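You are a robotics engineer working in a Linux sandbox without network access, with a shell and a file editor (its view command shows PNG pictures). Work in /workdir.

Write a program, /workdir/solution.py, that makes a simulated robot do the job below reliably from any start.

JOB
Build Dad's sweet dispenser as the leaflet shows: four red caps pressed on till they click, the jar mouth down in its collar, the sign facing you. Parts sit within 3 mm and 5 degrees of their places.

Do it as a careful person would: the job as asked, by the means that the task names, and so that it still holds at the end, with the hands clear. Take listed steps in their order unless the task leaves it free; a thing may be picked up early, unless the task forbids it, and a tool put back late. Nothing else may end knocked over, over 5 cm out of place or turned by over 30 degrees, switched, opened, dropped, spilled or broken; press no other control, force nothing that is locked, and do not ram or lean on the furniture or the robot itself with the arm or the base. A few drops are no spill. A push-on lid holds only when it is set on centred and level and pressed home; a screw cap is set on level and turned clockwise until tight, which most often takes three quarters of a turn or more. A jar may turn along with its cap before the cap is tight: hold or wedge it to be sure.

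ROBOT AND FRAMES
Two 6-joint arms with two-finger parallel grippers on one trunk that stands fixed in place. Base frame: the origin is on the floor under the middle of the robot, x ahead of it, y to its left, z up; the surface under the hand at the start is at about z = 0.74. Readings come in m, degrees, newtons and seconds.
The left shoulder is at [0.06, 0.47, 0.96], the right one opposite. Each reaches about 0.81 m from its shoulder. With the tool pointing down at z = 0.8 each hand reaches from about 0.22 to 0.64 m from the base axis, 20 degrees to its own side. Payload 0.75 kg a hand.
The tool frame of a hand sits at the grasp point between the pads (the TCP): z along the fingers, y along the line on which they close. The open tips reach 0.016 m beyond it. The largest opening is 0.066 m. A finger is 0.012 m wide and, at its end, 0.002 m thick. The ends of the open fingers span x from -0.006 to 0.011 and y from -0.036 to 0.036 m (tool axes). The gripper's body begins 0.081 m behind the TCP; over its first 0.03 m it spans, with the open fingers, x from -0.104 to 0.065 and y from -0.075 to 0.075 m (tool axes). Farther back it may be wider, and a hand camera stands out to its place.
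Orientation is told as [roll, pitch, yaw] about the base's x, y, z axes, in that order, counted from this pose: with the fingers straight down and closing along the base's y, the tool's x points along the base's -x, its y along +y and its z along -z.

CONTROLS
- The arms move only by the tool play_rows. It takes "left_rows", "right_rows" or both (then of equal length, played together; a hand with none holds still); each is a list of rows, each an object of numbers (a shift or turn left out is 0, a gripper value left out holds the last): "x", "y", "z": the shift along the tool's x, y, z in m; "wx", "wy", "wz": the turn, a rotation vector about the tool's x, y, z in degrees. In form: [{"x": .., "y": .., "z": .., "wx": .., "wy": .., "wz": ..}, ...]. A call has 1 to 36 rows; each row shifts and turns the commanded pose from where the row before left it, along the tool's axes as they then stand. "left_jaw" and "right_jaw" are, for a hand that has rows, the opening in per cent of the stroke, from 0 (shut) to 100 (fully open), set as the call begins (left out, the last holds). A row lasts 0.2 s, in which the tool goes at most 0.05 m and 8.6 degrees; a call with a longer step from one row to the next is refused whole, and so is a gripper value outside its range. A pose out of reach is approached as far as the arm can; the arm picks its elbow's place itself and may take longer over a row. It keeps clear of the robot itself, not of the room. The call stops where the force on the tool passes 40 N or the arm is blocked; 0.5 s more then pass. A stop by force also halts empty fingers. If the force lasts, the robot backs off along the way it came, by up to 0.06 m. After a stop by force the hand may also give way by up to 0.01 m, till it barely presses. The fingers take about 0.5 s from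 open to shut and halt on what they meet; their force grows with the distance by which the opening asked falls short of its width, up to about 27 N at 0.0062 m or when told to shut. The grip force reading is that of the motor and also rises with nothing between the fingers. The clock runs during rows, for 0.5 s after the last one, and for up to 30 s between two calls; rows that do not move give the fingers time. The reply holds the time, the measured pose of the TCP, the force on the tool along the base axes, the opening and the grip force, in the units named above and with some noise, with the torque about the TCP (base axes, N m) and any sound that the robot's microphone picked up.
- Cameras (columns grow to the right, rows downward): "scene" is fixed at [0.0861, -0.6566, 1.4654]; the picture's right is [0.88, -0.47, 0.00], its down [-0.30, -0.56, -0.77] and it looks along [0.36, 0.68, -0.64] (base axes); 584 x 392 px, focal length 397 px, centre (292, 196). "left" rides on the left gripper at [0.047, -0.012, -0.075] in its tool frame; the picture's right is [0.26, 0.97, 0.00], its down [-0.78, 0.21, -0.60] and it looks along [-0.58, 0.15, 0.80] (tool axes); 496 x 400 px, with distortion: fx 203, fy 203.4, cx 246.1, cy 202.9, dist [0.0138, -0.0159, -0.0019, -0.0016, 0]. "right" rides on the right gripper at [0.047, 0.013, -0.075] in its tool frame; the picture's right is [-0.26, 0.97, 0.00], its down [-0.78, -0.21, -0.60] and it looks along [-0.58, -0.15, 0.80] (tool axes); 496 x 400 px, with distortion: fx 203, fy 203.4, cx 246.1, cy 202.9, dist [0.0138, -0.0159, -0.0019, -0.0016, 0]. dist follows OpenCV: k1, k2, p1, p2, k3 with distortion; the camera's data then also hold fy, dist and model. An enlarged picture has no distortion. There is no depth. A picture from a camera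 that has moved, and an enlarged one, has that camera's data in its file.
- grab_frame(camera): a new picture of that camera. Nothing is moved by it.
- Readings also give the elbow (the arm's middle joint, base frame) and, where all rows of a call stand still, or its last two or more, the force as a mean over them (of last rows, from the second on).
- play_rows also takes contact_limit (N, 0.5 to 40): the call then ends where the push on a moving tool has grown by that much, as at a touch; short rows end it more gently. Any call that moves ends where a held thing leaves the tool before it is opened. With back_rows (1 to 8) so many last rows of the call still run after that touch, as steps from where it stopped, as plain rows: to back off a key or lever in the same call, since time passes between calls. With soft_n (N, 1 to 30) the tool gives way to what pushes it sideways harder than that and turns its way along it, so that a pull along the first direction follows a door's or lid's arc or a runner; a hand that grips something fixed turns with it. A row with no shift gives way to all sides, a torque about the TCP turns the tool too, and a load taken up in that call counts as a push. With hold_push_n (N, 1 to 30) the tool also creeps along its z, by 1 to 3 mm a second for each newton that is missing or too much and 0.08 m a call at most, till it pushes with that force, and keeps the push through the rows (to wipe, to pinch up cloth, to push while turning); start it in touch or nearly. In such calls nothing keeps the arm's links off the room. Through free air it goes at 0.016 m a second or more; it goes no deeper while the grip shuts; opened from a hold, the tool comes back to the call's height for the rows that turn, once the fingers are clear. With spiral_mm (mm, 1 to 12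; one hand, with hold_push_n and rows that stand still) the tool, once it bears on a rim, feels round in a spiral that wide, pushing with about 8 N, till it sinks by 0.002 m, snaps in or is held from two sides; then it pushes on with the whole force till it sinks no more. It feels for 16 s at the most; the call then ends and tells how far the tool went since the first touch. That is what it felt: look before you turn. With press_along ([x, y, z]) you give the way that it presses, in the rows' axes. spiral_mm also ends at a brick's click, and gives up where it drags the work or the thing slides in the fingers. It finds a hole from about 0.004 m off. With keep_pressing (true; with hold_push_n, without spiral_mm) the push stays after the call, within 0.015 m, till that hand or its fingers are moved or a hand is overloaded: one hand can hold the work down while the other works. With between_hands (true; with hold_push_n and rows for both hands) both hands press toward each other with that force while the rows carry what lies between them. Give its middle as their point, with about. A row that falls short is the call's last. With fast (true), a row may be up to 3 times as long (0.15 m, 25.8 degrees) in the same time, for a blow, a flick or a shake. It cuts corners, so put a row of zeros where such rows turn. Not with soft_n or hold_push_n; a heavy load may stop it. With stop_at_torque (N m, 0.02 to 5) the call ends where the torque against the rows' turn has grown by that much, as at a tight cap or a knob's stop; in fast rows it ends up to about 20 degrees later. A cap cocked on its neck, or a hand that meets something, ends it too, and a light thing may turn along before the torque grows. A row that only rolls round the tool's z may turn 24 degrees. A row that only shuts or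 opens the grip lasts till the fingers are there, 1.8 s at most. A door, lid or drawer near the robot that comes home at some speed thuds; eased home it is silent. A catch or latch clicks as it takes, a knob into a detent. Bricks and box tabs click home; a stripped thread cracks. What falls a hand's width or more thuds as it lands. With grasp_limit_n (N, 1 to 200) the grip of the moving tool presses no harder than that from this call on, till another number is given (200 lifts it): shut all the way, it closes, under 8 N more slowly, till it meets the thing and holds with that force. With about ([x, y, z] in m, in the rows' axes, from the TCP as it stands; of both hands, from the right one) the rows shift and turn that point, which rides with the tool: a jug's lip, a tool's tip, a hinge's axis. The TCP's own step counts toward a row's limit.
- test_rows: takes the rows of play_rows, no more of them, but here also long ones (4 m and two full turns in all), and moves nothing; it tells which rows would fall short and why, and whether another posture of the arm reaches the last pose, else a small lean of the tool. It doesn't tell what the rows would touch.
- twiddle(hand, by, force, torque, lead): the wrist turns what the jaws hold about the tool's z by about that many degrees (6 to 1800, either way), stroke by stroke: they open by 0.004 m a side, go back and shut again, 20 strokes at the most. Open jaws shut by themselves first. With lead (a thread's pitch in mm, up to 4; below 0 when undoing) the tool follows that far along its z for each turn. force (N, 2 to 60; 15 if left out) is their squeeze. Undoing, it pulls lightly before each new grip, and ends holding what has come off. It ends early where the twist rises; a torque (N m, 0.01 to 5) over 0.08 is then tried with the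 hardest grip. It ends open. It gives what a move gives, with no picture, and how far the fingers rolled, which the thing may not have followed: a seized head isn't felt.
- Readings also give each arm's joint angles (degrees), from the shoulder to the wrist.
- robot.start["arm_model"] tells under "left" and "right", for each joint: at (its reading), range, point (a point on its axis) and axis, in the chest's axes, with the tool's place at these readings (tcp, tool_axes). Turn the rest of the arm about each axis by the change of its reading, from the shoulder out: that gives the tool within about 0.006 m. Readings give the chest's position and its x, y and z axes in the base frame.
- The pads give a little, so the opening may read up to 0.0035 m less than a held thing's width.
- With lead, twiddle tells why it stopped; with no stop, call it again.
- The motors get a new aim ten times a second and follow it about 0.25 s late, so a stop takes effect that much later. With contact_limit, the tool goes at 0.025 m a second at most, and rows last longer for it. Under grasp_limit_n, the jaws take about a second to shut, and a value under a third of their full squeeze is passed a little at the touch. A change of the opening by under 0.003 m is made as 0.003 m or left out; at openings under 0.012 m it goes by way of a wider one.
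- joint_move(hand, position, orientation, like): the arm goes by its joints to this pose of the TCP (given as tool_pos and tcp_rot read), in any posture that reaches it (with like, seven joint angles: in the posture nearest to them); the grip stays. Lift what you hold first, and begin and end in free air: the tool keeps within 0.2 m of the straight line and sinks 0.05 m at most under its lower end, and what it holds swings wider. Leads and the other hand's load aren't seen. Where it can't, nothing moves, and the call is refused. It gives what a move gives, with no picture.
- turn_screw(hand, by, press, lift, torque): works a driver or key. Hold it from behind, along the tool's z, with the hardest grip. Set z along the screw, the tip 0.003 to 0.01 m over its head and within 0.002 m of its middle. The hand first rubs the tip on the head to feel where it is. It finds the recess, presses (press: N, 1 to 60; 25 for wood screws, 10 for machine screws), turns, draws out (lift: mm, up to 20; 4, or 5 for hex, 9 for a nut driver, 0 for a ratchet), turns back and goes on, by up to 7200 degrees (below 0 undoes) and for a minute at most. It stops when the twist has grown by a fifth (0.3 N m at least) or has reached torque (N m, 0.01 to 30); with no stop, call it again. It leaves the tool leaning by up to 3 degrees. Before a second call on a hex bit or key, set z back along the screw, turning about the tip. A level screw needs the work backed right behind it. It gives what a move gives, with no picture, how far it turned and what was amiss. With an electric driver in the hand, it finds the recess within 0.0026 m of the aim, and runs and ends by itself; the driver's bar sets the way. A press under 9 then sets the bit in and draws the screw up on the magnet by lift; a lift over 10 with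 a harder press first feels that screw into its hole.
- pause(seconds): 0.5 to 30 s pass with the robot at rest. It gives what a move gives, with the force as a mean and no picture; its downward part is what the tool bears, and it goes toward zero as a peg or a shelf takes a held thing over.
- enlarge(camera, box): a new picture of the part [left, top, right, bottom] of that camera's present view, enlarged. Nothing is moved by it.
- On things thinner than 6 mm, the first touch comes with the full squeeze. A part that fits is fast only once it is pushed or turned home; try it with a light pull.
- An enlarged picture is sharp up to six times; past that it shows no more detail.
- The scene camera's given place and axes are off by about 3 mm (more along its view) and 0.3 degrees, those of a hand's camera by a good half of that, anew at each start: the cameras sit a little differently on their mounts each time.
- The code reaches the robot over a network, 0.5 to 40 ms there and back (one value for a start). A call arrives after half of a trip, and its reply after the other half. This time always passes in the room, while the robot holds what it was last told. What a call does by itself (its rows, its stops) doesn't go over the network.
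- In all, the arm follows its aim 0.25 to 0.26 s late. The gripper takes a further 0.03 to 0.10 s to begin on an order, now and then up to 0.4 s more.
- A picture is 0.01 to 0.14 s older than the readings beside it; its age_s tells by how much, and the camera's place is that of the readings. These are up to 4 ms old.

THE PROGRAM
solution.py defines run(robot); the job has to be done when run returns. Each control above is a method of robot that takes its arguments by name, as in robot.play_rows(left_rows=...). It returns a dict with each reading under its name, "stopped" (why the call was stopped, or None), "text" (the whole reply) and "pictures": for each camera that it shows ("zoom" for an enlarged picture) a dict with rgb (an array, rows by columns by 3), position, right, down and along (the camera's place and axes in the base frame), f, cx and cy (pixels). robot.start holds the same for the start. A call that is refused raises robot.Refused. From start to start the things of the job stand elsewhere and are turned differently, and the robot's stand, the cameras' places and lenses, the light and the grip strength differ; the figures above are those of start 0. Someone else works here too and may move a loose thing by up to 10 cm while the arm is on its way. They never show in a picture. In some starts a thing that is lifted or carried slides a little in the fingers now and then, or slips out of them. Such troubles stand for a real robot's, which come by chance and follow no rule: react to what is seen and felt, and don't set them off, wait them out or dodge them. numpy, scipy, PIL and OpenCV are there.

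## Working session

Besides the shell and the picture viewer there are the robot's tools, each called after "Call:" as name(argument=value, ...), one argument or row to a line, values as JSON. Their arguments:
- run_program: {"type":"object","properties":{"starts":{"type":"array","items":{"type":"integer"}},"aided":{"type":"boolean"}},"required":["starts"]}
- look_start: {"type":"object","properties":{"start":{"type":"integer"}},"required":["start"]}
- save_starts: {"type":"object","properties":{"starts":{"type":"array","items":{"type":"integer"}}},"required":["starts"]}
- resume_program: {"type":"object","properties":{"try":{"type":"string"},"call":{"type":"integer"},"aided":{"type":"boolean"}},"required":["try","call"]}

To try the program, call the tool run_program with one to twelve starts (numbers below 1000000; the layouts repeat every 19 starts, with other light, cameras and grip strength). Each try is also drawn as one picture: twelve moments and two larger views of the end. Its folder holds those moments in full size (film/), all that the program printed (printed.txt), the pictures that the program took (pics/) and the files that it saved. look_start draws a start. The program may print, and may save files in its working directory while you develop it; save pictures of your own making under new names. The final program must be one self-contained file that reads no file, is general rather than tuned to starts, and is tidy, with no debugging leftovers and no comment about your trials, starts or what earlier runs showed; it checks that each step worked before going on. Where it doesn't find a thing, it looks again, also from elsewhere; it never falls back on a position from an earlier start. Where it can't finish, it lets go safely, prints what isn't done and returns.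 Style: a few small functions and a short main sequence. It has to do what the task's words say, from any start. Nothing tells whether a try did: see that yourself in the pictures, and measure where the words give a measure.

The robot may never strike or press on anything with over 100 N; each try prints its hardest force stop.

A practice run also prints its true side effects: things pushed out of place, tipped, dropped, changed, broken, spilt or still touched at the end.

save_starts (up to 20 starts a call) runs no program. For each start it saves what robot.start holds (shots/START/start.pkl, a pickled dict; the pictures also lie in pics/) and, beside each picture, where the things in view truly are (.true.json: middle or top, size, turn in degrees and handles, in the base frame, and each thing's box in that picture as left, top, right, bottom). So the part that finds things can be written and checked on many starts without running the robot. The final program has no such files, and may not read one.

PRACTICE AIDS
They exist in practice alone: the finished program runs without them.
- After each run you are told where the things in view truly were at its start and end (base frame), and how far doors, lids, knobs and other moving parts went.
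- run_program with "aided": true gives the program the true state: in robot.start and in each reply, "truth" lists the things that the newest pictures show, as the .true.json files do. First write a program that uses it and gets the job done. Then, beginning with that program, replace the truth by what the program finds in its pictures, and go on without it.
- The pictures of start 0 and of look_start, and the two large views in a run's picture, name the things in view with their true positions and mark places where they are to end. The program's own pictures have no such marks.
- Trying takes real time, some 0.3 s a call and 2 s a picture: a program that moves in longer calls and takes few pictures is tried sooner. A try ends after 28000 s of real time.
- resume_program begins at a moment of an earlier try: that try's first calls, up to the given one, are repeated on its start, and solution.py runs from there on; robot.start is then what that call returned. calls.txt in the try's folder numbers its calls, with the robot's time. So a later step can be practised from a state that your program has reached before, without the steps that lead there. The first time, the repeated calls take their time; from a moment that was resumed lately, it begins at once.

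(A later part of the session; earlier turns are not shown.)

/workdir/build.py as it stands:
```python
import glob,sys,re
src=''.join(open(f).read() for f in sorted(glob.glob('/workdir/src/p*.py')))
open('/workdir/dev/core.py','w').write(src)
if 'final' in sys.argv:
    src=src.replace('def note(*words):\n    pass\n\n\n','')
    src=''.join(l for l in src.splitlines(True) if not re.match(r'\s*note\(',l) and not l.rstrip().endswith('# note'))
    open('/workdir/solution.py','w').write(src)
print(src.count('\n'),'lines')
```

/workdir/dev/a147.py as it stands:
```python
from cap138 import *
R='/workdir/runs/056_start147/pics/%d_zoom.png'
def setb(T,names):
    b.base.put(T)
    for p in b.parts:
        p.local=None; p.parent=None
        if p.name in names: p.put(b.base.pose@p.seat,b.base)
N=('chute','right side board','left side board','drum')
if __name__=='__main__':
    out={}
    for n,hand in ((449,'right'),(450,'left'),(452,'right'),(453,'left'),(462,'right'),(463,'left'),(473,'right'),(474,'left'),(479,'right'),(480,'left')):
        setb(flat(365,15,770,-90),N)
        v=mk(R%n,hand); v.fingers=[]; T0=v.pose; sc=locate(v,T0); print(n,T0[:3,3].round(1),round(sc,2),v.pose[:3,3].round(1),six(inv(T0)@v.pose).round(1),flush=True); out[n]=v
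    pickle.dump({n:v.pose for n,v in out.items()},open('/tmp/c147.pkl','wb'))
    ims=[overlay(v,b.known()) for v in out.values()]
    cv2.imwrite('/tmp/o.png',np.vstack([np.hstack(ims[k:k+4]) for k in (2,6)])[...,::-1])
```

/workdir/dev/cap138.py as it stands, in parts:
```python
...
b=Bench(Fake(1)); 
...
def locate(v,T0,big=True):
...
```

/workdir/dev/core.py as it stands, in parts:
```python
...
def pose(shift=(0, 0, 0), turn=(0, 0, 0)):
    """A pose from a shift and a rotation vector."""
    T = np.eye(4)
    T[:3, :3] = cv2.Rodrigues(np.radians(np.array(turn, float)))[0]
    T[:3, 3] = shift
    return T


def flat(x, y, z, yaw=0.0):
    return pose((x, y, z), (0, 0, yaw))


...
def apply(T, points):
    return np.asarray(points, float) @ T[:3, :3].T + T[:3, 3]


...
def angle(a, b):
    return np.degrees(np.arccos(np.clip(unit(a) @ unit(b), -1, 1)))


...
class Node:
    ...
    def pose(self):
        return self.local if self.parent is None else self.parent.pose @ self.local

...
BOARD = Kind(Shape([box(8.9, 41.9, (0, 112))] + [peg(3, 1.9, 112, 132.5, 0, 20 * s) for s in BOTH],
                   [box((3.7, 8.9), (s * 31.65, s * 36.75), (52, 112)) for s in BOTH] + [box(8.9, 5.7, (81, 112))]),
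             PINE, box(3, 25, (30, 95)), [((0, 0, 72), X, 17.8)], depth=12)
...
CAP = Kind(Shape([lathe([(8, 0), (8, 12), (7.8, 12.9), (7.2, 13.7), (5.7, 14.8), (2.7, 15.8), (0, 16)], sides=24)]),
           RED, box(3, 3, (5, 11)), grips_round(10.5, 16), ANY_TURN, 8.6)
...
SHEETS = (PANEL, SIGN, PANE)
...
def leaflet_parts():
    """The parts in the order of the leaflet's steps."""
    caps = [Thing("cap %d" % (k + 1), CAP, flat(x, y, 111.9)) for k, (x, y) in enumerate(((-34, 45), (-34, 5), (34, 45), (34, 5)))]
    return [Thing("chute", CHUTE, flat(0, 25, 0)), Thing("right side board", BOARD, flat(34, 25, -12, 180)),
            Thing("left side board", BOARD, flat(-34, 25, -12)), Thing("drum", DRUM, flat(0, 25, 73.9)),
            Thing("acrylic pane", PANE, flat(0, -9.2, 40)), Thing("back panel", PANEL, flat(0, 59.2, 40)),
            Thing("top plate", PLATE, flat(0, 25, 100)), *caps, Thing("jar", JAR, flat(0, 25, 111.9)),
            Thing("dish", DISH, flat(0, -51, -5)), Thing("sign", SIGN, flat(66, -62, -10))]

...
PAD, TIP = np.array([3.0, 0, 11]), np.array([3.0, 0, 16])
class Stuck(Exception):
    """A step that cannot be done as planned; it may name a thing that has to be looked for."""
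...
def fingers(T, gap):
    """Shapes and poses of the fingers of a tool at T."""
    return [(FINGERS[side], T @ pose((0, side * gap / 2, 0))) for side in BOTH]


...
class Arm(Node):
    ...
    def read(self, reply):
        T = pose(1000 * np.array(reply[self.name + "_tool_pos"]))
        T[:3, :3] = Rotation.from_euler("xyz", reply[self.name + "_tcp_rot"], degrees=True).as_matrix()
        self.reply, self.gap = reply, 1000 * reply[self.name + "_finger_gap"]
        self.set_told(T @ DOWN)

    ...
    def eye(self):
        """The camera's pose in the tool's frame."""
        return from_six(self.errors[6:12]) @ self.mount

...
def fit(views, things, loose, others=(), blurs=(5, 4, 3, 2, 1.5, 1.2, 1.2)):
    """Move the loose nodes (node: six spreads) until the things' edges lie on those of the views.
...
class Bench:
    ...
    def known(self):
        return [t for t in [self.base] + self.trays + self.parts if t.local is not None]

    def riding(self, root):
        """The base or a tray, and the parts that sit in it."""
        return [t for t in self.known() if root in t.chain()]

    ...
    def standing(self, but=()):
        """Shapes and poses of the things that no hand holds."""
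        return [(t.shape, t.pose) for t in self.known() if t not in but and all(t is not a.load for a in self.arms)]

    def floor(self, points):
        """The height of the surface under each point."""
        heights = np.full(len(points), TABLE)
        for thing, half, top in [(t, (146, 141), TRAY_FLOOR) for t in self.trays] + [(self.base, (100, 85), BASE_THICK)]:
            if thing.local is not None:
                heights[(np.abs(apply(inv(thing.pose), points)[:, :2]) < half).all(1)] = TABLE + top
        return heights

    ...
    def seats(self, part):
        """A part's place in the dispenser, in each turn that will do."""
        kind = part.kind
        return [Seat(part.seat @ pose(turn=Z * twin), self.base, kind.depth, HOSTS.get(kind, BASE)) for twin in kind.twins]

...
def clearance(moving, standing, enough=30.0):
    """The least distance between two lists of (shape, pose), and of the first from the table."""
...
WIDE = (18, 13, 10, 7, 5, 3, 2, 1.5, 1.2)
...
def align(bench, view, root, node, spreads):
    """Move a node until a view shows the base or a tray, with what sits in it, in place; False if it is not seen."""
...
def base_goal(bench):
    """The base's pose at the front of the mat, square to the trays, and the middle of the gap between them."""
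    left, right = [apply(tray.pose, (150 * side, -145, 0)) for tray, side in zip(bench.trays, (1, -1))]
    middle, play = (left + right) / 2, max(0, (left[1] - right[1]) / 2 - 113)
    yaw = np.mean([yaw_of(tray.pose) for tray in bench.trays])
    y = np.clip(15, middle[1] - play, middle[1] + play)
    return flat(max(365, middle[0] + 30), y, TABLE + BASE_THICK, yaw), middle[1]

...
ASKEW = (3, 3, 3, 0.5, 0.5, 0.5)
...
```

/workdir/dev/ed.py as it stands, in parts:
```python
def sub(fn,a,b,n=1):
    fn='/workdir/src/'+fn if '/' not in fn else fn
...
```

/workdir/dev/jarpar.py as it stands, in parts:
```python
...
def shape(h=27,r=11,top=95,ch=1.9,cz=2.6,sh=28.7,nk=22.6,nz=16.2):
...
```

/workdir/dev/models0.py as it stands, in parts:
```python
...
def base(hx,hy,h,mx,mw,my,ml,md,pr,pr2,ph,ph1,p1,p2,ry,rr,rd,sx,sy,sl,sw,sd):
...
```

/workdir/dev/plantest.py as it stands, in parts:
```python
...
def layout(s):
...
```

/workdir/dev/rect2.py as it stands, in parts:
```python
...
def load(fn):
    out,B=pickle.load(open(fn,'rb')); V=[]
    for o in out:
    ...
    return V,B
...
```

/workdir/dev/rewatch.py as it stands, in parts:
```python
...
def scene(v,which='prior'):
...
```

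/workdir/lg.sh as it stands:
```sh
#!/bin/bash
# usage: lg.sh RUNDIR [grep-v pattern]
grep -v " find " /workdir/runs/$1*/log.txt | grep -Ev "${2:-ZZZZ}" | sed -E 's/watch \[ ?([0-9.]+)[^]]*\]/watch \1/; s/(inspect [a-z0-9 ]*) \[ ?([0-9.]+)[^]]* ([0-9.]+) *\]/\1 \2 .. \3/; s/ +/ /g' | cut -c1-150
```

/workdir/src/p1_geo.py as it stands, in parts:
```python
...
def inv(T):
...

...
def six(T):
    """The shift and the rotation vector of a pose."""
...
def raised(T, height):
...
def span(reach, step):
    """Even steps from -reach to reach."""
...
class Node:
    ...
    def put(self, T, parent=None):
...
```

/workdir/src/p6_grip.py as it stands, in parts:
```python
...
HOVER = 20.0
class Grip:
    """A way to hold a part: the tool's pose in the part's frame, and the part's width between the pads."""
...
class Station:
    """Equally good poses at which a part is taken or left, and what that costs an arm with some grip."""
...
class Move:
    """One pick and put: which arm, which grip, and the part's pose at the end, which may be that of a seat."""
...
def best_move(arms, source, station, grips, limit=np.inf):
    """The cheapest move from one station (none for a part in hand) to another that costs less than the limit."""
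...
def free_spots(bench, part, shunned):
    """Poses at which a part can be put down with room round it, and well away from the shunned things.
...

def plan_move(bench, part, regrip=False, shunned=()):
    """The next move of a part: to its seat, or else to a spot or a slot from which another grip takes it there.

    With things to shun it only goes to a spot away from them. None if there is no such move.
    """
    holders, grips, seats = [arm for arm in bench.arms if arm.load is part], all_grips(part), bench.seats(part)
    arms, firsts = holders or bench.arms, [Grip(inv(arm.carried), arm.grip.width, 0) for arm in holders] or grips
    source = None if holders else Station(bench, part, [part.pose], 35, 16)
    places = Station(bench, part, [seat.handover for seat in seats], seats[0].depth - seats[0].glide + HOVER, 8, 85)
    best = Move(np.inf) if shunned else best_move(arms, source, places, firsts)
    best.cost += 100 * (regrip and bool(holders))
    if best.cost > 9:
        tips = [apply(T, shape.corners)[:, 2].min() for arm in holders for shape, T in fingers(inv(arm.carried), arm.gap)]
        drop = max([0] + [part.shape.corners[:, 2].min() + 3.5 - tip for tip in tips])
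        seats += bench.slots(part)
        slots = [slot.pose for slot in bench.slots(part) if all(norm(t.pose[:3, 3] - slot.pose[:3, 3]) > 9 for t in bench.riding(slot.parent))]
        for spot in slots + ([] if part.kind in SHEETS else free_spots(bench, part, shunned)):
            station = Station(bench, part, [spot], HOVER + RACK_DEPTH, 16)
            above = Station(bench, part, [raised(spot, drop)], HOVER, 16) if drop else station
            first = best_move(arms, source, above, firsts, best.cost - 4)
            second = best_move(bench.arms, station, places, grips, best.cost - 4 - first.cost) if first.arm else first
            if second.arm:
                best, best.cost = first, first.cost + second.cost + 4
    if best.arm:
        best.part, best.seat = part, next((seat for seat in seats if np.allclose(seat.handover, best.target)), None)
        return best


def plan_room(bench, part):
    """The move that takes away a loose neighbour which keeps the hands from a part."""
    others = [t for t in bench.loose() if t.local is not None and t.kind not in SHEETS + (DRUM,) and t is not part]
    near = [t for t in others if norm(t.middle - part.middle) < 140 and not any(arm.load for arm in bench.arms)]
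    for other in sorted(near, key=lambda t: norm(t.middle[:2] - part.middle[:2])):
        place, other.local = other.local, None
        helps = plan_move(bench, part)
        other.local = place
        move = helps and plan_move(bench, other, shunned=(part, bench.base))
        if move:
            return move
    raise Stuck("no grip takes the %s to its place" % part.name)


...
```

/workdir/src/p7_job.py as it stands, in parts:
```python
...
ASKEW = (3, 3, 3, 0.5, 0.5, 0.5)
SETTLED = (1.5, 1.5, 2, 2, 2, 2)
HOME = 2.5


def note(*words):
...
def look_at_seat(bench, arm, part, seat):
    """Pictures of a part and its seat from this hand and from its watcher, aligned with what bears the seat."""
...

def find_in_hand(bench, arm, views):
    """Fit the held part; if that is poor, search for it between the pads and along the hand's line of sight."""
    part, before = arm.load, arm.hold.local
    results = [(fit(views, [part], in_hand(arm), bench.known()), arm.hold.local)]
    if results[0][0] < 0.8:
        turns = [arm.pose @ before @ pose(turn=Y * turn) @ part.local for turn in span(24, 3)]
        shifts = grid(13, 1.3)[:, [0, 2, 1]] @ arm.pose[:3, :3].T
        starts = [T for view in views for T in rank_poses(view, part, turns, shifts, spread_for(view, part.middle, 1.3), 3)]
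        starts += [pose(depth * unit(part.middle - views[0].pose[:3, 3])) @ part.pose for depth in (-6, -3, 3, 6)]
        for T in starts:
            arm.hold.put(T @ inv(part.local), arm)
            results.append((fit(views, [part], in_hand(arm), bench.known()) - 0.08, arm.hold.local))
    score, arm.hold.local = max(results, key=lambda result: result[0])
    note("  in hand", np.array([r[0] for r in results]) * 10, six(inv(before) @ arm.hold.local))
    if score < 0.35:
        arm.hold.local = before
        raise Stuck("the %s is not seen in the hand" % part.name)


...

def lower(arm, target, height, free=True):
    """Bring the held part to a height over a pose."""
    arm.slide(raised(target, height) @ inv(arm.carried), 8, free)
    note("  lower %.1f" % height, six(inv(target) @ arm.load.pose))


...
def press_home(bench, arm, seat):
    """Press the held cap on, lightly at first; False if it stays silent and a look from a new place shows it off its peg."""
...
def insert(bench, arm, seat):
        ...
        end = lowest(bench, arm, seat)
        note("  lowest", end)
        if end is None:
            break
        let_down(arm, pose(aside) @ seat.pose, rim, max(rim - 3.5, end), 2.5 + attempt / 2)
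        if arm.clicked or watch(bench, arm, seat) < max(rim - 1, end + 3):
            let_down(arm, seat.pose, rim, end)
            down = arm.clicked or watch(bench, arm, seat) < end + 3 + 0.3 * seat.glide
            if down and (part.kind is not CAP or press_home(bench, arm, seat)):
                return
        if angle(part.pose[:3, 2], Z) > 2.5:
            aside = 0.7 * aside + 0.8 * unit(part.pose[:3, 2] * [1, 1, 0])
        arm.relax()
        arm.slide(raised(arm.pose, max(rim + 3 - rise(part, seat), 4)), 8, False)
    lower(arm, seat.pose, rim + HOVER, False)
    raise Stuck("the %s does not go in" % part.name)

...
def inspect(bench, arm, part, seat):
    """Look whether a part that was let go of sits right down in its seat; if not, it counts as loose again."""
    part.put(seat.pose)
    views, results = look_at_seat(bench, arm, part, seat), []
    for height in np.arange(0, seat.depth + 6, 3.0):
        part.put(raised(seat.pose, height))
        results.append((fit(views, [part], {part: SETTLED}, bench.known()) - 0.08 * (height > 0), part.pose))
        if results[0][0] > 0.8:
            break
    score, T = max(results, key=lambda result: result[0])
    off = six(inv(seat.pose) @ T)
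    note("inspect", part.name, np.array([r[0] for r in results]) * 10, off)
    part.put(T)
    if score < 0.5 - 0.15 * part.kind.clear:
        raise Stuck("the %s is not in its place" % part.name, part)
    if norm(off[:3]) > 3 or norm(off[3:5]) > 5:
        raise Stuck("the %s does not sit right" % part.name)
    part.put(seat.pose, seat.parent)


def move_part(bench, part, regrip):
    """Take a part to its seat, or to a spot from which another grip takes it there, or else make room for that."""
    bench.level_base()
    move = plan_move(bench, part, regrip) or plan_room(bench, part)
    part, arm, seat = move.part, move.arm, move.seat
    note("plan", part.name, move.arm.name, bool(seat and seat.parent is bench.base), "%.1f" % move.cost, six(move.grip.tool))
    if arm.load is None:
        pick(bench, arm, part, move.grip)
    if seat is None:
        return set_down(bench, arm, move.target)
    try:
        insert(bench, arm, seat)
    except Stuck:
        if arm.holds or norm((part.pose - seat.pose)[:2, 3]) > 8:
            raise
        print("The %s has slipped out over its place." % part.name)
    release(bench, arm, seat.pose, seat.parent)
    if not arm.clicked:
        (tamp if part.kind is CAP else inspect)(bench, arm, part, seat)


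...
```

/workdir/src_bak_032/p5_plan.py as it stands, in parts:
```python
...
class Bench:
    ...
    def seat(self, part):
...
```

View /tmp/m.png

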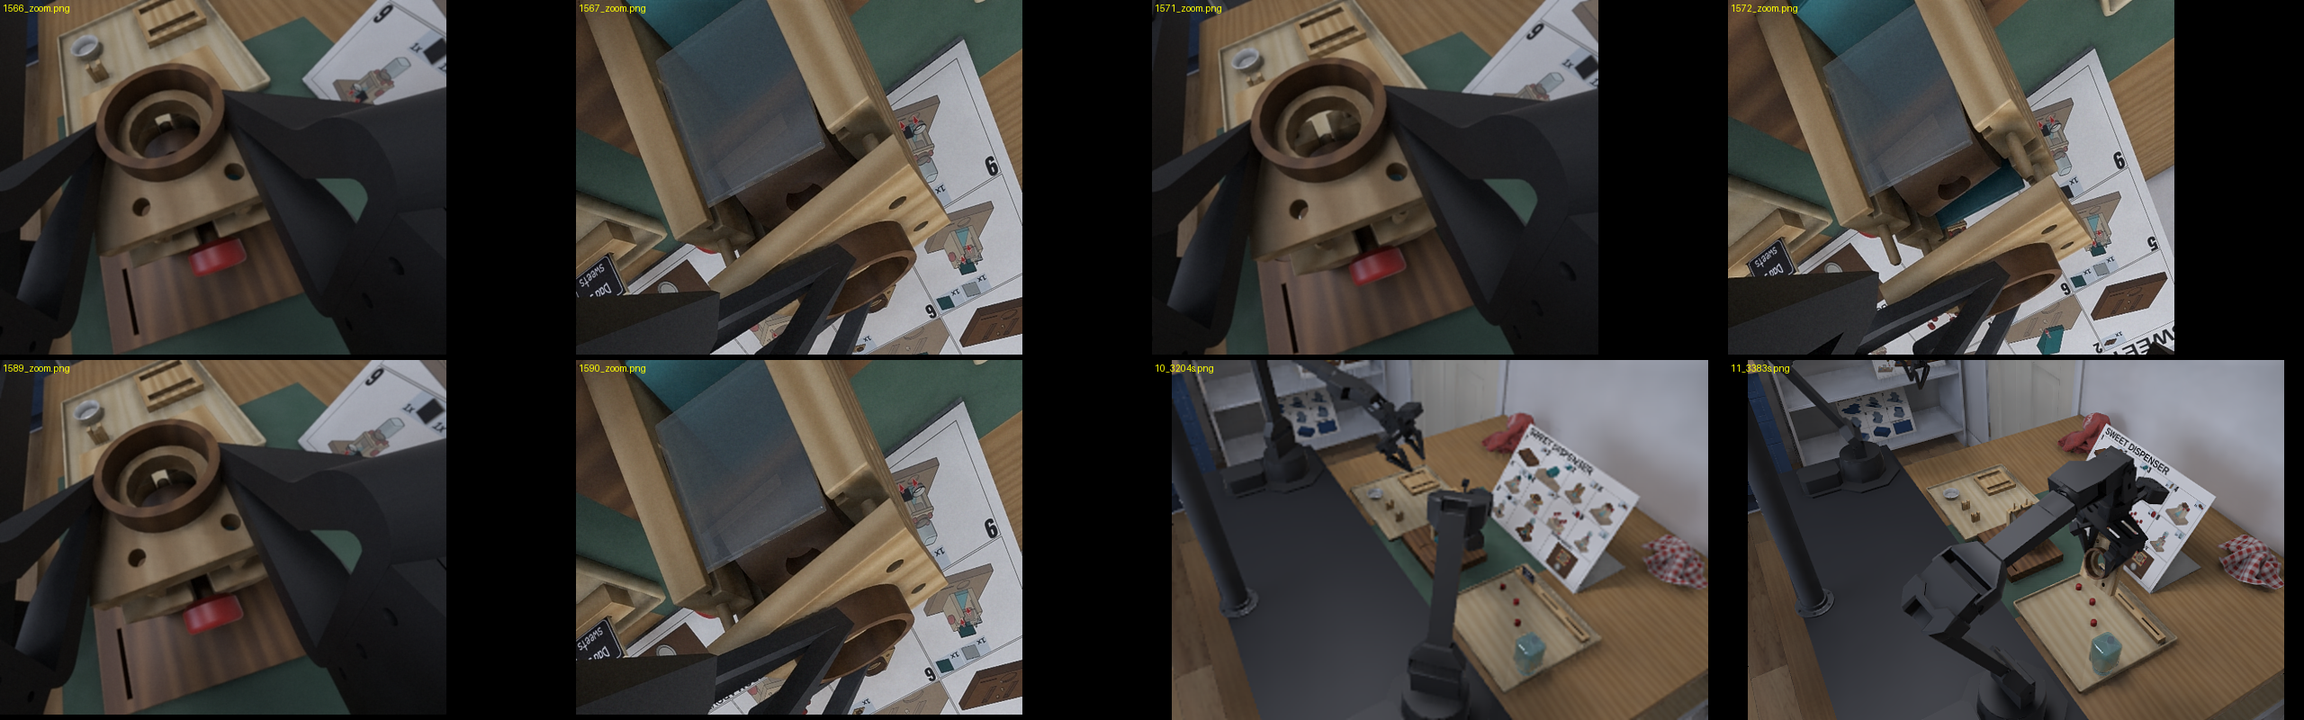

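```bash
cd /workdir && cat dev/lv.py; cat dev/harness.py; ls runs | tail -60 | tr '\n' ' '; ./lg.sh 044_start108 'creep' | awk '/plan acrylic/{p=1} /plan top/{p=0} p' | cut -c1-170 | head -70; cat dev/expcap.py
```

```text
import pickle,sys,glob; sys.path.insert(0,'/workdir/dev')
from harness import *
from truthy import true_things
from rect2 import rectify
from rect import paste
def lv(fn):
    o=pickle.load(open(fn,'rb')); v=View.__new__(View); Node.__init__(v,o['pose']); v.rgb,v.f,v.centre=o['rgb'],o['f'],o['centre']; v.size=np.array(v.rgb.shape[1::-1])
    v.fingers=[(FINGERS[s],T) for s,T in zip((-1,1),o['fingers'])]; v.tone=cv2.GaussianBlur(np.sqrt(v.rgb.astype('f4'))*16,(0,0),.8)
    v.other_arm=list(zip([FINGERS[-1],FINGERS[1],PALM,LOWER_ARM],o.get('other',[])))
    v.logs=np.log(cv2.GaussianBlur(v.rgb.astype(np.float32),(0,0),1.5)+6)
    v.tag,v.hand,v.truth,v.tool,v.gap,v.prior,v.post,v.load=[o[k] for k in('tag','arm','truth','tool','gap','prior','post','load')]; return v
import pickle,time,os,sys,traceback
import numpy as np, cv2
import core
from core import *
np.set_printoptions(precision=1,suppress=True,linewidth=200)
class Rec:
    def __init__(s,robot):
        s.robot=robot; s.start=robot.start; s.Refused=robot.Refused; s.n=0; s.truth={}; s.note(robot.start); s.log=[]
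    def note(s,r):
        tr=r.get('truth')
        if tr: s.truth=tr['things'] if isinstance(tr,dict) else tr
    def __getattr__(s,n):
        if n.startswith('__'): raise AttributeError(n)
        def f(**k):
            r=getattr(s.robot,n)(**k); s.n+=1; s.note(r); return r
        return f
_log=None
def log(*a):
    global _log
    if _log is None or _log.name!=os.path.abspath('log.txt'): _log=open(os.path.abspath('log.txt'),'a')
    print(*a,file=_log,flush=True)
def overlay(view,things,others=None,scale=1):
    im=cv2.resize(np.clip(255*(view.rgb/255.)**.8,0,255).astype('u1'),None,fx=scale,fy=scale,interpolation=cv2.INTER_CUBIC)
    for t in things:
        e=Edges(view,t,others or things)
        if len(e.ids)<5: continue
        e.measure(1.2)
        for p,a in zip(e.pixels,e.support): cv2.circle(im,tuple(np.round((p+0.5)*scale*16-8).astype(int)),9,(0,255,0) if a>0.5 else (255,0,255),-1,cv2.LINE_AA,4)
    return im
# ---- logging of notes, views, checkpoints
VIEWS=[]; CUR={}
def install_hooks(R,b,keep=True):
    os.makedirs('v',exist_ok=True); CUR.update(R=R,b=b,view=None)
    def flush():
        while VIEWS:
            v=VIEWS.pop(); ts=[]
            for t in b.known():
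                n=Thing(t.name,t.kind); n.put(CUR['poses'].get(t.name,t.pose)); ts.append(n)
            cv2.imwrite('v/%03d.jpg'%v.n,np.hstack([np.clip(255*(v.rgb/255.)**.8,0,255).astype('u1'),overlay(v,ts)])[...,::-1],[1,92])
            if keep: pickle.dump(dict(tag=str(v.n),arm=v.hand,rgb=v.rgb,f=v.f,centre=v.centre,pose=v.pose,fingers=[T for _,T in v.fingers],other=[T for _,T in v.other_arm],truth=v.truth,tool=v.tool,gap=v.gap,prior=v.prior,post={t.name:t.pose for t in ts},load=v.load),open('v/%03d.pkl'%v.n,'wb'))
    CUR['flush']=flush; CUR['poses']={}
    if not hasattr(Arm,'_pic'): Arm._pic,Arm._play=Arm.picture,Arm.play
    def pic(a,*x,**k):
        v=Arm._pic(a,*x,**k); v.n,v.hand,v.truth,v.tool,v.gap=R.n,a.name,R.truth,a.pose,a.gap; v.prior={t.name:t.pose for t in b.known()}; v.load=a.load and a.load.name; VIEWS.append(v); return v
    def play(a,*x,**k):
        flush(); p0=a.pose
        try: Arm._play(a,*x,**k)
        finally:
            g=a.bound_for; print('#%d %s rows %d want'%(R.n,a.name[0],len(x[0])),(g-p0)[:3,3],'miss',(a.pose-g)[:3,3],'dq',a.told_joints-a.goal,'lag',a.command-a.told_joints,'h',''.join('-0+'[int(h)+1] for h in a.heading),'droop',a.droop,'slack',a.slack[:3],'gap %.1f'%a.gap,'F',np.array(a.reply[a.name+'_contact_force']),k or '',file=open('moves.txt','a'))
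        extra=[l for l in a.reply['text'].split('\n') if not l.startswith(('time','left','right','chest','stops so far'))]
        if any(extra): log('#%d TEXT'%R.n,*extra)
    Arm.picture,Arm.play=pic,play
    core.note=lambda *a:log('#%d'%R.n,*[np.round(x,1) if isinstance(x,(float,np.floating)) else x for x in a])
def save_state(tag):
    R,b=CUR['R'],CUR['b']; CUR['flush'](); nodes=[b.base]+b.trays+b.parts+b.arms+[a.hold for a in b.arms]
    st=dict(n=R.n,nodes=[(n.local,nodes.index(n.parent) if n.parent else None) for n in nodes],arms=[(a.errors,(a.command,a.droop,a.goal,a.heading,a.slack),a.mount,{k:v for k,v in a.lens.items()},nodes.index(a.load) if a.load else None,a.told,a.gap) for a in b.arms])
    pickle.dump(st,open('state_%s.pkl'%tag,'wb')); log('== state',tag,'call',R.n,'time',b.arms[0].reply['time'],b.arms[1].reply['time'],'cpu %.0f'%time.process_time())
def load_state(R,fn,start):
    st=pickle.load(open(fn,'rb')); R.n=st['n']; real=R.start; R.start=pickle.load(open(f'/workdir/shots/{start%19}/start.pkl','rb')); b=Bench(R); R.start=real
    nodes=[b.base]+b.trays+b.parts+b.arms+[a.hold for a in b.arms]
    for n,(l,p) in zip(nodes,st['nodes']): n.local,n.parent=l,None if p is None else nodes[p]
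    for a,(e,aim,m,lens,ld,told,gap) in zip(b.arms,st['arms']):
        a.errors,(a.command,a.droop,a.goal,a.heading,a.slack),a.mount,a.lens,a.load,a.gap=e,(*aim,SLACK)[:5],m,lens,None if ld is None else nodes[ld],gap; a.set_told(told)
        if 'left_tool_pos' in real: a.read(real)
    for p in b.parts:
        if p.parent is None and p.local is not None:
            for s in b.slots(p):
                if norm(six(inv(s.pose)@p.pose))<9: p.put(s.pose,s.parent); break
    return b
041_start61 042_start61 043_start76 043_start78 043_start80 043_start82 043_start84 043_start86 043_start88 043_start93 044_start100 044_start102 044_start104 044_start106 044_start108 044_start109 044_start110 044_start111 044_start113 044_start96 044_start98 045_start98 046_start98 047_start120 047_start121 047_start122 047_start123 047_start124 047_start125 047_start126 047_start127 047_start128 047_start129 048_start122 049_start122 050_start122 051_start108 052_start108 053_start130 053_start131 053_start132 053_start133 053_start134 053_start135 053_start136 053_start137 053_start138 053_start139 054_start108 055_start108 056_start140 056_start141 056_start142 056_start143 056_start144 056_start145 056_start146 056_start147 056_start148 056_start149 #263 plan acrylic pane right True 2.4 [ 8.1 0. 54.5 -0. -150. -0. ]
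#266 align [9.1] [-0.4 0.3 1.6 -0.5 -0.1 0. ]
#271 grasp acrylic pane [-0.5 0.1 2.5 0. -0.1 -0.1]
#272 gap 2.8 4 [0.8 0.2 2. ]
#277 align [9.7] [ 1.1 0.2 1.2 -0.1 -0.3 0.2]
#277 align [9.5] [-1.2 1.4 0. 0.2 0.3 -0. ]
#277 in hand [8.] [ 0.1 0.1 -0.2 -0. 0.1 -0.1]
#277 watch 2 8.2 [ 0.3 0.1 -0.3 0. 0.2 -0.1] at [ 0.5 -9.3 99.2 1.4 -0. 0.3] rise 99.4
#278 lower 72.0 [ 1.8 0.6 73. 0.2 -0.2 -0.1]
#280 align [9.2] [ 0. 0.1 0.4 0.1 -0.1 -0.1]
#280 align [9.5] [-0.7 1.2 -0.3 0.1 0.3 -0.1]
#280 in hand [8.1] [ 0.3 0.2 -0.7 0.1 0.2 0. ]
#280 watch 2 8.9 [ 0.4 0.4 -1. 0.2 0.7 -0.1] at [ 1.9 0.8 74.2 0.1 0.5 0.1] rise 74.5
#292 align [9.2] [ 0.8 0.3 1.1 0.1 -0.1 -0.1]
#292 align [9.2] [-0.5 0.8 -0.1 -0. 0.3 -0.2]
#292 in hand [9.] [ 0.1 0.3 -1.3 0.1 -0.5 -0.1]
#292 watch 2 8.8 [ 0.1 0.3 -0.9 0.2 -0.4 -0.3] at [ 1.9 0.4 55.3 -1.6 -0.4 0.5] rise 55.6
#306 align [8.7] [ 0.1 -0.1 0.4 0.1 -0.5 -0. ]
#306 align [9.] [ 0.5 0.3 -1.4 -0.2 0.2 -0.2]
#306 in hand [8. 7.1 5.5 4.9 7.1 6.9 5.7] [ 0.4 0.1 0. 0.1 0. -0.1]
#306 watch 2 8.3 [ 0.3 0.1 0.1 0.1 0.3 -0.1] at [ 0.3 0.1 28.5 -0.1 0.4 0.3] rise 28.8
#312 align [8.5 8.5] [ 0. 0.2 -0.3 0.1 0.1 0.4]
#312 align [8.7] [-0.7 0.2 -1.9 -0.1 0.3 -0. ]
#312 inspect acrylic pane 7.9 .. 3.2 [ 0.7 0.3 -0. -0.5 -0. -0.3]
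== state acrylic_pane call 312 time 582.1 655.7 cpu 56
#312 plan back panel right True 4.8 [ 9.4 0. 53. -0. -140. -0. ]
#315 look back panel 9.4 [-1. -0.7 -0.1 0.1 0.1 0.3]
#320 grasp back panel [2.1 0.4 1.4 0.1 0.1 0.3]
#321 gap 2.8 4 [0.2 0.6 0.6]
#326 align [9.7] [-0.1 -0.4 1.2 -0.3 -0.3 0. ]
#326 align [8.6] [ 0.4 0.5 -1. -0. 0. -0. ]
#326 in hand [8.8] [-0.6 0.4 -1.8 0.1 0.1 0. ]
#326 watch 2 8.7 [-0.8 0.3 -1.2 0.2 -0.1 -0. ] at [ 0.3 13.2 106.5 1.1 0.2 0.5] rise 106.5
#327 lower 72.0 [ 4.7 0.3 73.1 0.1 -0.4 -0.3]
#329 align [9.6] [ 0.4 0.4 0.6 -0.1 -0. 0.2]
#329 align [8.5 8.5] [ 0.6 0.7 -0.8 0. -0. -0.1]
#329 in hand [9.6] [ 0.3 -0.1 -0.4 -0. 0.3 -0.1]
#329 watch 2 9.6 [ 0.2 -0.2 0.2 -0.1 0.1 -0.2] at [ 4.2 -0. 73.1 0.4 -0.4 -0.3] rise 73.4
#340 align [9.6] [-0. 0.4 0.4 0.2 -0.1 0.1]
#340 align [8.2 8.2] [ 1.4 -0.8 -0.3 -0.2 -0. -0.2]
#340 in hand [9.4] [ 0.2 -0. 0. -0.1 -0.1 -0.1]
#340 watch 2 9.6 [-0.1 -0. 0.3 -0.1 -0.2 -0.2] at [ 1.4 -0.2 54.7 -0.4 -0.6 0. ] rise 55.1
#355 align [8.8] [ 0.2 0.2 1.7 -0.1 -0.2 0. ]
#355 align [8. 8.] [ 2.8 0.4 0.3 -0.1 -0.3 -0.3]
#355 in hand [9.5] [ 0.2 0.2 -0.9 0. 0.3 -0. ]
#355 watch 2 9.8 [-0. 0.1 -0.3 0. -0.1 -0.1] at [ 0.7 -0.6 27.8 0.1 0.2 -0. ] rise 28.0
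#361 align [8.5] [0.7 0.7 0.1 0.2 0.1 0.2]
#361 align [8. 8.] [ 1. 0.3 -0.1 -0.1 0. -0.2]
#361 inspect back panel [9.9] [ 0.5 -0.1 -0.2 0.2 -0.1 -0.5]
== state back_panel call 361 time 689.2 768.1 cpu 59
import sys; sys.path.insert(0,'/workdir/dev')
from harness import *
RESUME=None
def run(robot):
    R=Rec(robot)
    try:
        b=load_state(R,*RESUME); install_hooks(R,b); watch,press=core.watch,core.press_till_click; st=dict(blind=0,n=0,soft=0)
        def blind_watch(bench,arm,seat):
            st['n']+=1
            if not st['blind'] or st['n']<2: return watch(bench,arm,seat)
            if st['n']==2:
                watch(bench,arm,seat); part=arm.load; s=unit(part.middle-(arm.pose@arm.eye)[:3,3])
                arm.hold.put(pose(s*5.6+unit(s*[1,1,0])*1.5)@part.pose@inv(part.local),arm); log('INJECT')
            return rise(arm.load,seat)
        def my_press(arm,point,most):
            st['blind']=0
            if st['soft']: st['soft']-=1; log('NO PRESS'); return arm.relax()
            press(arm,point,most)
        core.watch,core.press_till_click=blind_watch,my_press
        caps=[p for p in b.parts if p.kind is CAP]
        st.update(blind=1,n=0); persist(b,install,caps[0])
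        st.update(blind=0,soft=2); persist(b,install,caps[1]); st.update(blind=1,n=0); persist(b,install,caps[2]); st.update(soft=1)
        for p in caps[2:]: persist(b,install,p)
        core.watch,core.press_till_click=watch,press
    except Exception: log(traceback.format_exc()); print(traceback.format_exc()[-120:])
    CUR['flush']()
```

```bash
cd /workdir/dev && cat > splay.py <<'EOF'
from a147 import *
from multiprocessing import Pool
import re
cv2.setNumThreads(1)
LEANING=(0.4,0.4,0.1,0.2,2,0.3)
def splay(bench,views,starts=(0,2),blurs=WIDE[3:]):
    things=[t for t in bench.riding(bench.base) if not t.kind.clear]
    boards=[t for t in things if t.kind is BOARD]; eyes=[v.local for v in views]; results=[]
    for lean in starts:
        for board in boards: board.local=board.seat@pose(turn=-Y*lean)
        for v,T in zip(views,eyes): v.local=T
        score=fit(views,things,{**{t:LEANING for t in boards},**{v:ASKEW for v in views}},bench.known(),blurs)
        results.append((score,np.ptp([apply(t.local,Z*112)[0] for t in boards])-68))
    for board in boards: board.local=board.seat
    for v,T in zip(views,eyes): v.local=T
    return results
def cases():
    for run in sorted(glob.glob('/workdir/runs/04[3-6]_*')):
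        L=open(run+'/log.txt').read().split('\n'); cur=None; last=None
        for l in L:
            if ' plan ' in l: cur=l
            if cur and ('pane' in cur) and 'True' in cur:
                if ' watch ' in l and float(l.split()[-1])<45: yield run,int(l.split()[0][1:]),'held'
                if ' inspect ' in l: yield run,int(l.split()[0][1:]),'insp'
def job(c):
    run,n,tag=c
    try: V=[lv(run+'/v/%03d.pkl'%k) for k in (n-1,n)]
    except Exception as e: return c,None
    bb=scene(V[0],'post')
    return c,splay(bb,V)
def bad(pair):
    P={o[0]:o[1] for o in pickle.load(open('/tmp/d147.pkl','rb'))}; P.update(pickle.load(open('/tmp/c147.pkl','rb')))
    setb(flat(365,15,770,-90),N); V=[]
    for n,hand in pair:
        v=mk(R%n,hand); v.fingers=[(s,T@pose((0,sg*-(66-3)/2*(n not in (435,436,479,480) and hand=='right'),0))) for (s,T),sg in zip(v.fingers,(-1,1))]
        if n in P: v.local=P[n]
        else: locate(v,v.pose)
        align(b,v,b.base,v,ASKEW); V.append(v)
    return pair,splay(b,V),splay(b,V[1:])
if __name__=='__main__':
    with Pool(2) as p:
        for o in p.map(bad,[((n,'right'),(n+1,'left')) for n in (401,416,428,435,473,479)],1): print(o[0],np.round(o[1],2).ravel().tolist(),np.round(o[2],2).ravel().tolist(),flush=True)
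        out=p.map(job,list(cases()),1)
    pickle.dump(out,open('/tmp/splay.pkl','wb'))
    for tag in ('held','insp'):
        A=np.array([np.ravel(r) for c,r in out if r and c[2]==tag]); print(tag,len(A)); print(np.sort(A[:,1]).round(1)); print(np.sort(np.where(A[:,2]>A[:,0],A[:,3],A[:,1])).round(1))
EOF
timeout 570 python3 splay.py
```

```text
((401, 'right'), (402, 'left')) [0.93, -0.17, 0.93, 0.22] [0.94, -0.23, 0.94, -0.13]
((416, 'right'), (417, 'left')) [0.91, 1.65, 0.91, 1.76] [0.93, 1.65, 0.94, 1.74]
((428, 'right'), (429, 'left')) [0.84, 2.87, 0.89, 5.09] [0.89, 4.52, 0.89, 4.66]
((435, 'right'), (436, 'left')) [0.75, 3.85, 0.91, 7.68] [0.93, 7.27, 0.93, 7.39]
((473, 'right'), (474, 'left')) [0.61, 0.7, 0.52, 9.89] [0.59, 1.03, 0.59, 10.04]
((479, 'right'), (480, 'left')) [0.66, 1.26, 0.54, 10.99] [0.57, -0.29, 0.52, 10.07]
held 38
[-0.6 -0.5 -0.4 -0.4 -0.2 -0.2 -0.2 -0.1 -0.1 -0.1 -0.  -0.  -0.  -0.   0.1  0.1  0.1  0.1  0.1  0.2  0.2  0.2  0.2  0.2  0.4  0.4  0.5  0.5  0.5  0.7  0.8  0.8  0.9  0.9  1.   1.3  1.8  3.3]
[-0.6 -0.5 -0.4 -0.4 -0.2 -0.2 -0.2 -0.1 -0.1 -0.1 -0.  -0.  -0.  -0.   0.1  0.1  0.1  0.1  0.1  0.2  0.2  0.2  0.2  0.2  0.4  0.4  0.5  0.5  0.5  0.7  0.8  0.8  0.9  0.9  1.   1.3  1.8  3.3]
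insp 38
[-0.3 -0.2 -0.2 -0.1 -0.1 -0.1 -0.1 -0.1 -0.  -0.   0.1  0.1  0.1  0.1  0.1  0.1  0.1  0.1  0.2  0.2  0.3  0.3  0.3  0.3  0.3  0.4  0.4  0.4  0.4  0.4  0.4  0.4  0.4  0.5  0.5  0.8  0.8  0.9]
[-0.3 -0.2 -0.2 -0.1 -0.1 -0.1 -0.1 -0.1 -0.  -0.   0.1  0.1  0.1  0.1  0.1  0.1  0.1  0.1  0.2  0.2  0.3  0.3  0.3  0.3  0.3  0.4  0.4  0.4  0.4  0.4  0.4  0.4  0.4  0.5  0.5  0.8  0.8  0.9]
```

```bash
cd /workdir/dev && cat ed.py && python3 - <<'EOF'
from ed import sub
sub('p7_job.py','SETTLED = (1.5, 1.5, 2, 2, 2, 2)\n','SETTLED = (1.5, 1.5, 2, 2, 2, 2)\nLEANING = (0.4, 0.4, 0.1, 0.2, 2, 0.3)\n')
sub('p7_job.py','''    """Fit the held part; if that is poor, search for it between the pads and along the hand's line of sight."""''',
'''    """Fit the held part; if that is poor, search between the pads and along the line of sight. False if it is not seen."""''')
sub('p7_job.py','''    score, arm.hold.local = max(results, key=lambda result: result[0])
    note("  in hand", np.array([r[0] for r in results]) * 10, six(inv(before) @ arm.hold.local))
    if score < 0.35:
        arm.hold.local = before
        raise Stuck("the %s is not seen in the hand" % part.name)
''','''    score, arm.hold.local = max([(0.35, before)] + results, key=lambda result: result[0])
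    note("  in hand", np.array([r[0] for r in results]) * 10, six(inv(before) @ arm.hold.local))
    return score > 0.35
''')
sub('p7_job.py','''    find_in_hand(bench, arm, views)
    hosts''','''    if not find_in_hand(bench, arm, views):
        raise Stuck("the %s is not seen in the hand" % part.name)
    hosts''')
sub('p7_job.py','''def lower(arm, target, height, free=True):''','''def wedges_boards(bench, arm, part, seat):
    """Look whether a sheet forces the side boards apart, as it does where one of its edges has missed its groove."""
    if part.kind not in SHEETS or seat.host is not BOARD:
        return False
    views, results = look_at_seat(bench, arm, part, seat), []
    things = [t for t in bench.riding(bench.base) if not t.kind.clear]
    boards = [t for t in things if t.kind is BOARD]
    upright, askew = {node: node.local for node in boards + views}, dict.fromkeys(views, ASKEW)
    for lean in (0, 1.5, 3):
        for board in boards:
            board.local = board.local @ pose(turn=-Y * lean)
        fit(views, things, askew, bench.known(), WIDE[2:])
        score = fit(views, things, {**askew, **dict.fromkeys(boards, LEANING)}, bench.known(), WIDE[3:])
        results.append((score - lean / 100, sum(abs(apply(t.local, Z * 112)[0]) - abs(t.seat[0, 3]) for t in boards)))
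        for node, local in upright.items():
            node.local = local
    note(" splay", np.ravel(results * np.array([10, 1])))
    return max(results)[1] > 2.5


def lower(arm, target, height, free=True):''')
sub('p7_job.py','''            if down and (part.kind is not CAP or press_home(bench, arm, seat)):''','''            if down and (press_home(bench, arm, seat) if part.kind is CAP else not wedges_boards(bench, arm, part, seat)):''')
sub('p7_job.py','''    part.put(seat.pose)
    views, results = look_at_seat(bench, arm, part, seat), []
    for height in''','''    part.put(seat.pose)
    if wedges_boards(bench, arm, part, seat):
        raise Stuck("the %s forces the side boards apart" % part.name)
    views, results = look_at_seat(bench, arm, part, seat), []
    for height in''')
sub('p7_job.py','''plan_move(bench, part, regrip) or plan_room(bench, part)''','''plan_move(bench, part, regrip) or plan_aslant(bench, part) or plan_room(bench, part)''')
sub('p6_grip.py','''        tips = [apply(T, shape.corners)[:, 2].min() for arm in holders for shape, T in fingers(inv(arm.carried), arm.gap)]
        drop = max([0] + [part.shape.corners[:, 2].min() + 3.5 - tip for tip in tips])
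''','''        drop = max([0] + [headroom(arm, np.eye(4)) for arm in holders])
''')
sub('p6_grip.py','''def plan_move(bench, part, regrip=False, shunned=()):''','''def headroom(arm, turn):
    """How much higher than upright the held part has to stay, turned like this, for it and the fingers to clear the floor."""
    corners = arm.load.shape.corners
    tips = [apply(T, shape.corners)[:, 2].min() - 3.5 for shape, T in fingers(turn @ inv(arm.carried), arm.gap)]
    return corners[:, 2].min() - min(apply(turn, corners)[:, 2].min(), *tips)


def plan_move(bench, part, regrip=False, shunned=()):''')
sub('p6_grip.py','''def plan_room(bench, part):''','''def plan_aslant(bench, part):
    """The move that puts a held part down anywhere, as nearly upright as the way it lies in the fingers allows."""
    for arm in (arm for arm in bench.arms if arm.load is part):
        grip, spots = Grip(inv(arm.carried), arm.grip.width, 0), free_spots(bench, part, [bench.base])
        for tilt in sorted(span(90, 7.5), key=abs):
            turn = pose(turn=tilt * grip.tool[:3, 1])
            poses = [spot @ raised(turn, headroom(arm, turn)) for spot in spots]
            poses = [T for T in poses if clearance([(part.shape, raised(T, 7))], bench.standing(), 6.5) > 6]
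            move = best_move([arm], None, Station(bench, part, poses, HOVER, 16), [grip]) if poses else Move(np.inf)
            if move.arm:
                move.part = part
                return move


def plan_room(bench, part):''')
EOF
cd .. && python3 build.py && grep -n "def span\|def raised" -A4 src/p1_geo.py; cat dev/movedtest.py | head -30; cat dev/full.py
```

```text
def sub(fn,a,b,n=1):
    fn='/workdir/src/'+fn if '/' not in fn else fn
    s=open(fn).read(); assert s.count(a)>=1,(fn,a); assert n!=1 or s.count(a)==1,('many',fn,a); open(fn,'w').write(s.replace(a,b))
1958 lines
50:def raised(T, height):
51-    return pose((0, 0, height)) @ T
52-
53-
54-def backed(T, distance):
--
82:def span(reach, step):
83-    """Even steps from -reach to reach."""
84-    count = int(round(reach / step))
85-    return np.arange(-count, count + 1) * step
86-
from plantest import *
import signal
def shifted(b,p,rng):
    T=p.pose; st=b.standing([p])
    for _ in range(300):
        d=rng.uniform(50,100); a=rng.uniform(0,6.28); P=pose((d*np.cos(a),d*np.sin(a),0))@T@pose(turn=Z*rng.uniform(-10,10))
        if np.ptp(np.r_[b.floor(apply(P,p.shape.corners)),TABLE+TRAY_FLOOR])==0 and clearance([(p.shape,raised(P,4))],st,3.5)>3: return P
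if __name__=='__main__':
  for s in map(int,sys.argv[1:]):
    rng=np.random.default_rng(s); b=layout(s); b.base.put(base_goal(b)[0]); print(s,end=' '); t0=time.time()
    for p in b.parts:
        if p.local is not None and p.kind in (CHUTE,PLATE,JAR,DISH) or p.name=='cap 1' and p.local is not None:
            T=p.pose; print(p.name[:5],end=':')
            for k in range(3):
                P=shifted(b,p,rng)
                if P is None: continue
                p.put(P)
                try: m=plan_move(b,p); print('%.0f'%m.cost,end=',')
                except Stuck: print('STUCK',six(inv(b.tray_of(p).pose)@P)[[0,1,5]].round(),end=','); pickle.dump((s,p.name,P),open('/tmp/stuck_%d_%s_%d.pkl'%(s,p.name[:3],k),'wb'))
                p.put(T)
            print(end=' ')
        p.put(b.base.pose@p.seat,b.base)
    print('%.0fs'%(time.time()-t0),flush=True)
import sys; sys.path.insert(0,'/workdir/dev')
from harness import *
RESUME=None
def run(robot):
    R=Rec(robot); b=load_state(R,*RESUME) if RESUME else Bench(R); install_hooks(R,b); keep=core.Bench,core.persist
    def persist(bench,step,*parts):
        if RESUME and (step in(calibrate,survey) or step is bring_base and len(b.riding(b.base))>1): return
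        todo=not parts or parts[0] in b.loose(); keep[1](bench,step,*parts)
        if todo and step is not calibrate: save_state({survey:'survey',bring_base:'base',review:'review'}.get(step) or parts[0].name.replace(' ','_'))
    core.Bench,core.persist=lambda r:b,persist
    try: core.run(R); log('LOOSE '+str([p.name for p in b.loose()]) if b.loose() else 'DONE')
    except Exception: log(traceback.format_exc()); print(traceback.format_exc()[-120:])
    core.Bench,core.persist=keep; CUR['flush']()
```

```bash
cd /workdir/dev && cat > splay2.py <<'EOF'
from splay import *
def run_check(bb,V):
    out=[]; core.note=lambda *x:out.append(x); core.look_at_seat=lambda *a:V
    pane=bb.parts[4]; r=core.wedges_boards(bb,None,pane,bb.seats(pane)[0]); a=out[-1][1].reshape(-1,2); return r,a[a[:,0].argmax()]
def job2(c):
    run,n,tag=c
    V=[lv(run+'/v/%03d.pkl'%k) for k in (n-1,n)]
    return c,run_check(scene(V[0],'post'),V)
def bad2(pair):
    P={o[0]:o[1] for o in pickle.load(open('/tmp/d147.pkl','rb'))}; P.update(pickle.load(open('/tmp/c147.pkl','rb')))
    setb(flat(365,15,770,-90),N); V=[]
    for n,hand in pair:
        v=mk(R%n,hand); v.fingers=[(s,T@pose((0,sg*-(66-3)/2*(n not in (435,436,479,480) and hand=='right'),0))) for (s,T),sg in zip(v.fingers,(-1,1))]
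        if n in P: v.local=P[n]
        else: locate(v,v.pose)
        align(b,v,b.base,v,ASKEW); V.append(v)
    return pair,run_check(b,V),run_check(b,V[1:]),run_check(b,V[:1])
if __name__=='__main__':
    with Pool(2) as p:
        for o in p.map(bad2,[((n,'right'),(n+1,'left')) for n in (401,416,428,435,473,479)],1): print(o,flush=True)
        out=p.map(job2,list(cases()),1)
    for tag in ('held','insp'):
        print(tag,np.sort([r[1][1] for c,r in out if c[2]==tag]).round(1),[c for c,r in out if r[0] and c[2]==tag])
EOF
time timeout 570 python3 splay2.py
cat > aslant.py <<'EOF'
from plantest import *
for s in (1,5,14):
    b=layout(s); b.base.put(base_goal(b)[0])
    for p in b.parts:
        if p.name in('top plate','cap 1','dish','jar','left side board','drum','back panel','chute') and p.local is not None:
            m=plan_move(b,p); T=p.pose; par=p.parent; print(s,p.name,end=': ')
            for turn in (-70,-45,45,70):
                a=m.arm; a.gap=m.grip.width-1; a.grip=m.grip; a.load=p; a.hold.local=pose(PAD,Y*turn); p.local,p.parent=pose(-PAD)@inv(m.grip.tool),a.hold
                t0=time.time(); r=plan_move(b,p,True); r2=r or plan_aslant(b,p)
                print('ok' if r else 'NONE' if not r2 else 'tilt%.0f'%angle(r2.target[:3,2],Z),'(%.0fs)'%(time.time()-t0),end=' ',flush=True)
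            a.load=None; a.gap=66; p.put(T,par); print()
        p.put(b.base.pose@p.seat,b.base)
EOF
timeout 400 python3 aslant.py
```

```text
(((401, 'right'), (402, 'left')), (np.False_, array([ 9.34, -0.17])), (np.False_, array([ 9.44, -0.23])), (np.False_, array([ 9.16, -0.04])))
(((416, 'right'), (417, 'left')), (np.False_, array([9.13, 1.65])), (np.False_, array([9.34, 1.62])), (np.False_, array([8.9 , 1.81])))
(((428, 'right'), (429, 'left')), (np.True_, array([8.74, 5.14])), (np.True_, array([8.88, 4.35])), (np.True_, array([8.44, 5.43])))
(((435, 'right'), (436, 'left')), (np.True_, array([8.99, 7.66])), (np.True_, array([9.32, 7.22])), (np.True_, array([8.85, 7.66])))
(((473, 'right'), (474, 'left')), (np.True_, array([7.01, 8.05])), (np.True_, array([8.79, 8.53])), (np.False_, array([ 6.34, -0.4 ])))
(((479, 'right'), (480, 'left')), (np.True_, array([8.63, 8.82])), (np.True_, array([8.22, 7.42])), (np.True_, array([8.87, 8.86])))
held [-0.6 -0.5 -0.5 -0.4 -0.2 -0.2 -0.2 -0.1 -0.  -0.  -0.  -0.   0.   0.1  0.1  0.1  0.2  0.2  0.2  0.2  0.2  0.2  0.3  0.4  0.4  0.4  0.5  0.5  0.9  0.9  0.9  1.   1.   1.3  1.7  2.2  3.3  5.4] [('/workdir/runs/043_start82', 369, 'held'), ('/workdir/runs/045_start98', 545, 'held')]
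insp [-0.3 -0.2 -0.2 -0.1 -0.1 -0.1 -0.1 -0.1 -0.  -0.   0.1  0.1  0.1  0.1  0.1  0.1  0.1  0.2  0.2  0.2  0.2  0.3  0.3  0.3  0.3  0.4  0.4  0.4  0.4  0.4  0.4  0.4  0.5  0.5  0.8  0.8  0.9  5.4] [('/workdir/runs/045_start98', 551, 'insp')]
1 chute: tilt38 (4s) tilt23 (4s) ok (4s) ok (3s) 
1 left side board: ok (4s) ok (4s) tilt15 (4s) tilt38 (5s) 
1 drum: tilt38 (4s) tilt23 (4s) ok (4s) ok (4s) 
1 back panel: tilt60 (1s) tilt30 (1s) ok (0s) ok (0s) 
1 top plate: tilt38 (2s) tilt23 (2s) ok (4s) ok (3s) 
1 cap 1: tilt15 (1s) ok (4s) tilt15 (1s) tilt38 (1s) 
1 jar: tilt60 (1s) tilt30 (1s) ok (2s) ok (1s) 
1 dish: ok (2s) ok (4s) tilt30 (1s) tilt60 (1s) 
5 chute: tilt15 (3s) ok (2s) tilt15 (3s) tilt38 (3s) 
5 left side board: tilt38 (4s) tilt15 (4s) ok (3s) ok (3s) 
5 drum: tilt15 (4s) tilt0 (4s) tilt0 (4s) tilt30 (4s) 
5 back panel: tilt38 (1s) tilt15 (1s) ok (0s) ok (0s) 
5 top plate: tilt30 (1s) ok (1s) ok (3s) tilt8 (1s) 
5 cap 1: tilt23 (1s) ok (3s) ok (4s) tilt30 (1s) 
5 jar: tilt38 (1s) tilt15 (1s) ok (1s) ok (1s) 
5 dish: ok (5s) ok (6s) tilt30 (1s) tilt68 (1s) 
14 chute: tilt45 (4s) tilt23 (4s) ok (4s) ok (3s) 
14 left side board: tilt38 (4s) tilt15 (4s) ok (3s) ok (3s) 
14 drum: tilt38 (4s) tilt23 (4s) ok (4s) ok (3s) 
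14 back panel: tilt45 (1s) tilt23 (1s) ok (0s) ok (0s) 
14 top plate: tilt38 (1s) tilt23 (1s) ok (3s) ok (2s) 
14 cap 1: ok (2s) ok (4s) tilt15 (1s) tilt38 (1s) 
14 jar: tilt45 (1s) tilt23 (1s) ok (1s) ok (1s) 
14 dish: ok (3s) ok (6s) tilt30 (1s) tilt60 (1s) 
real	0m51.351s
user	1m34.041s
sys	0m0.241s
```

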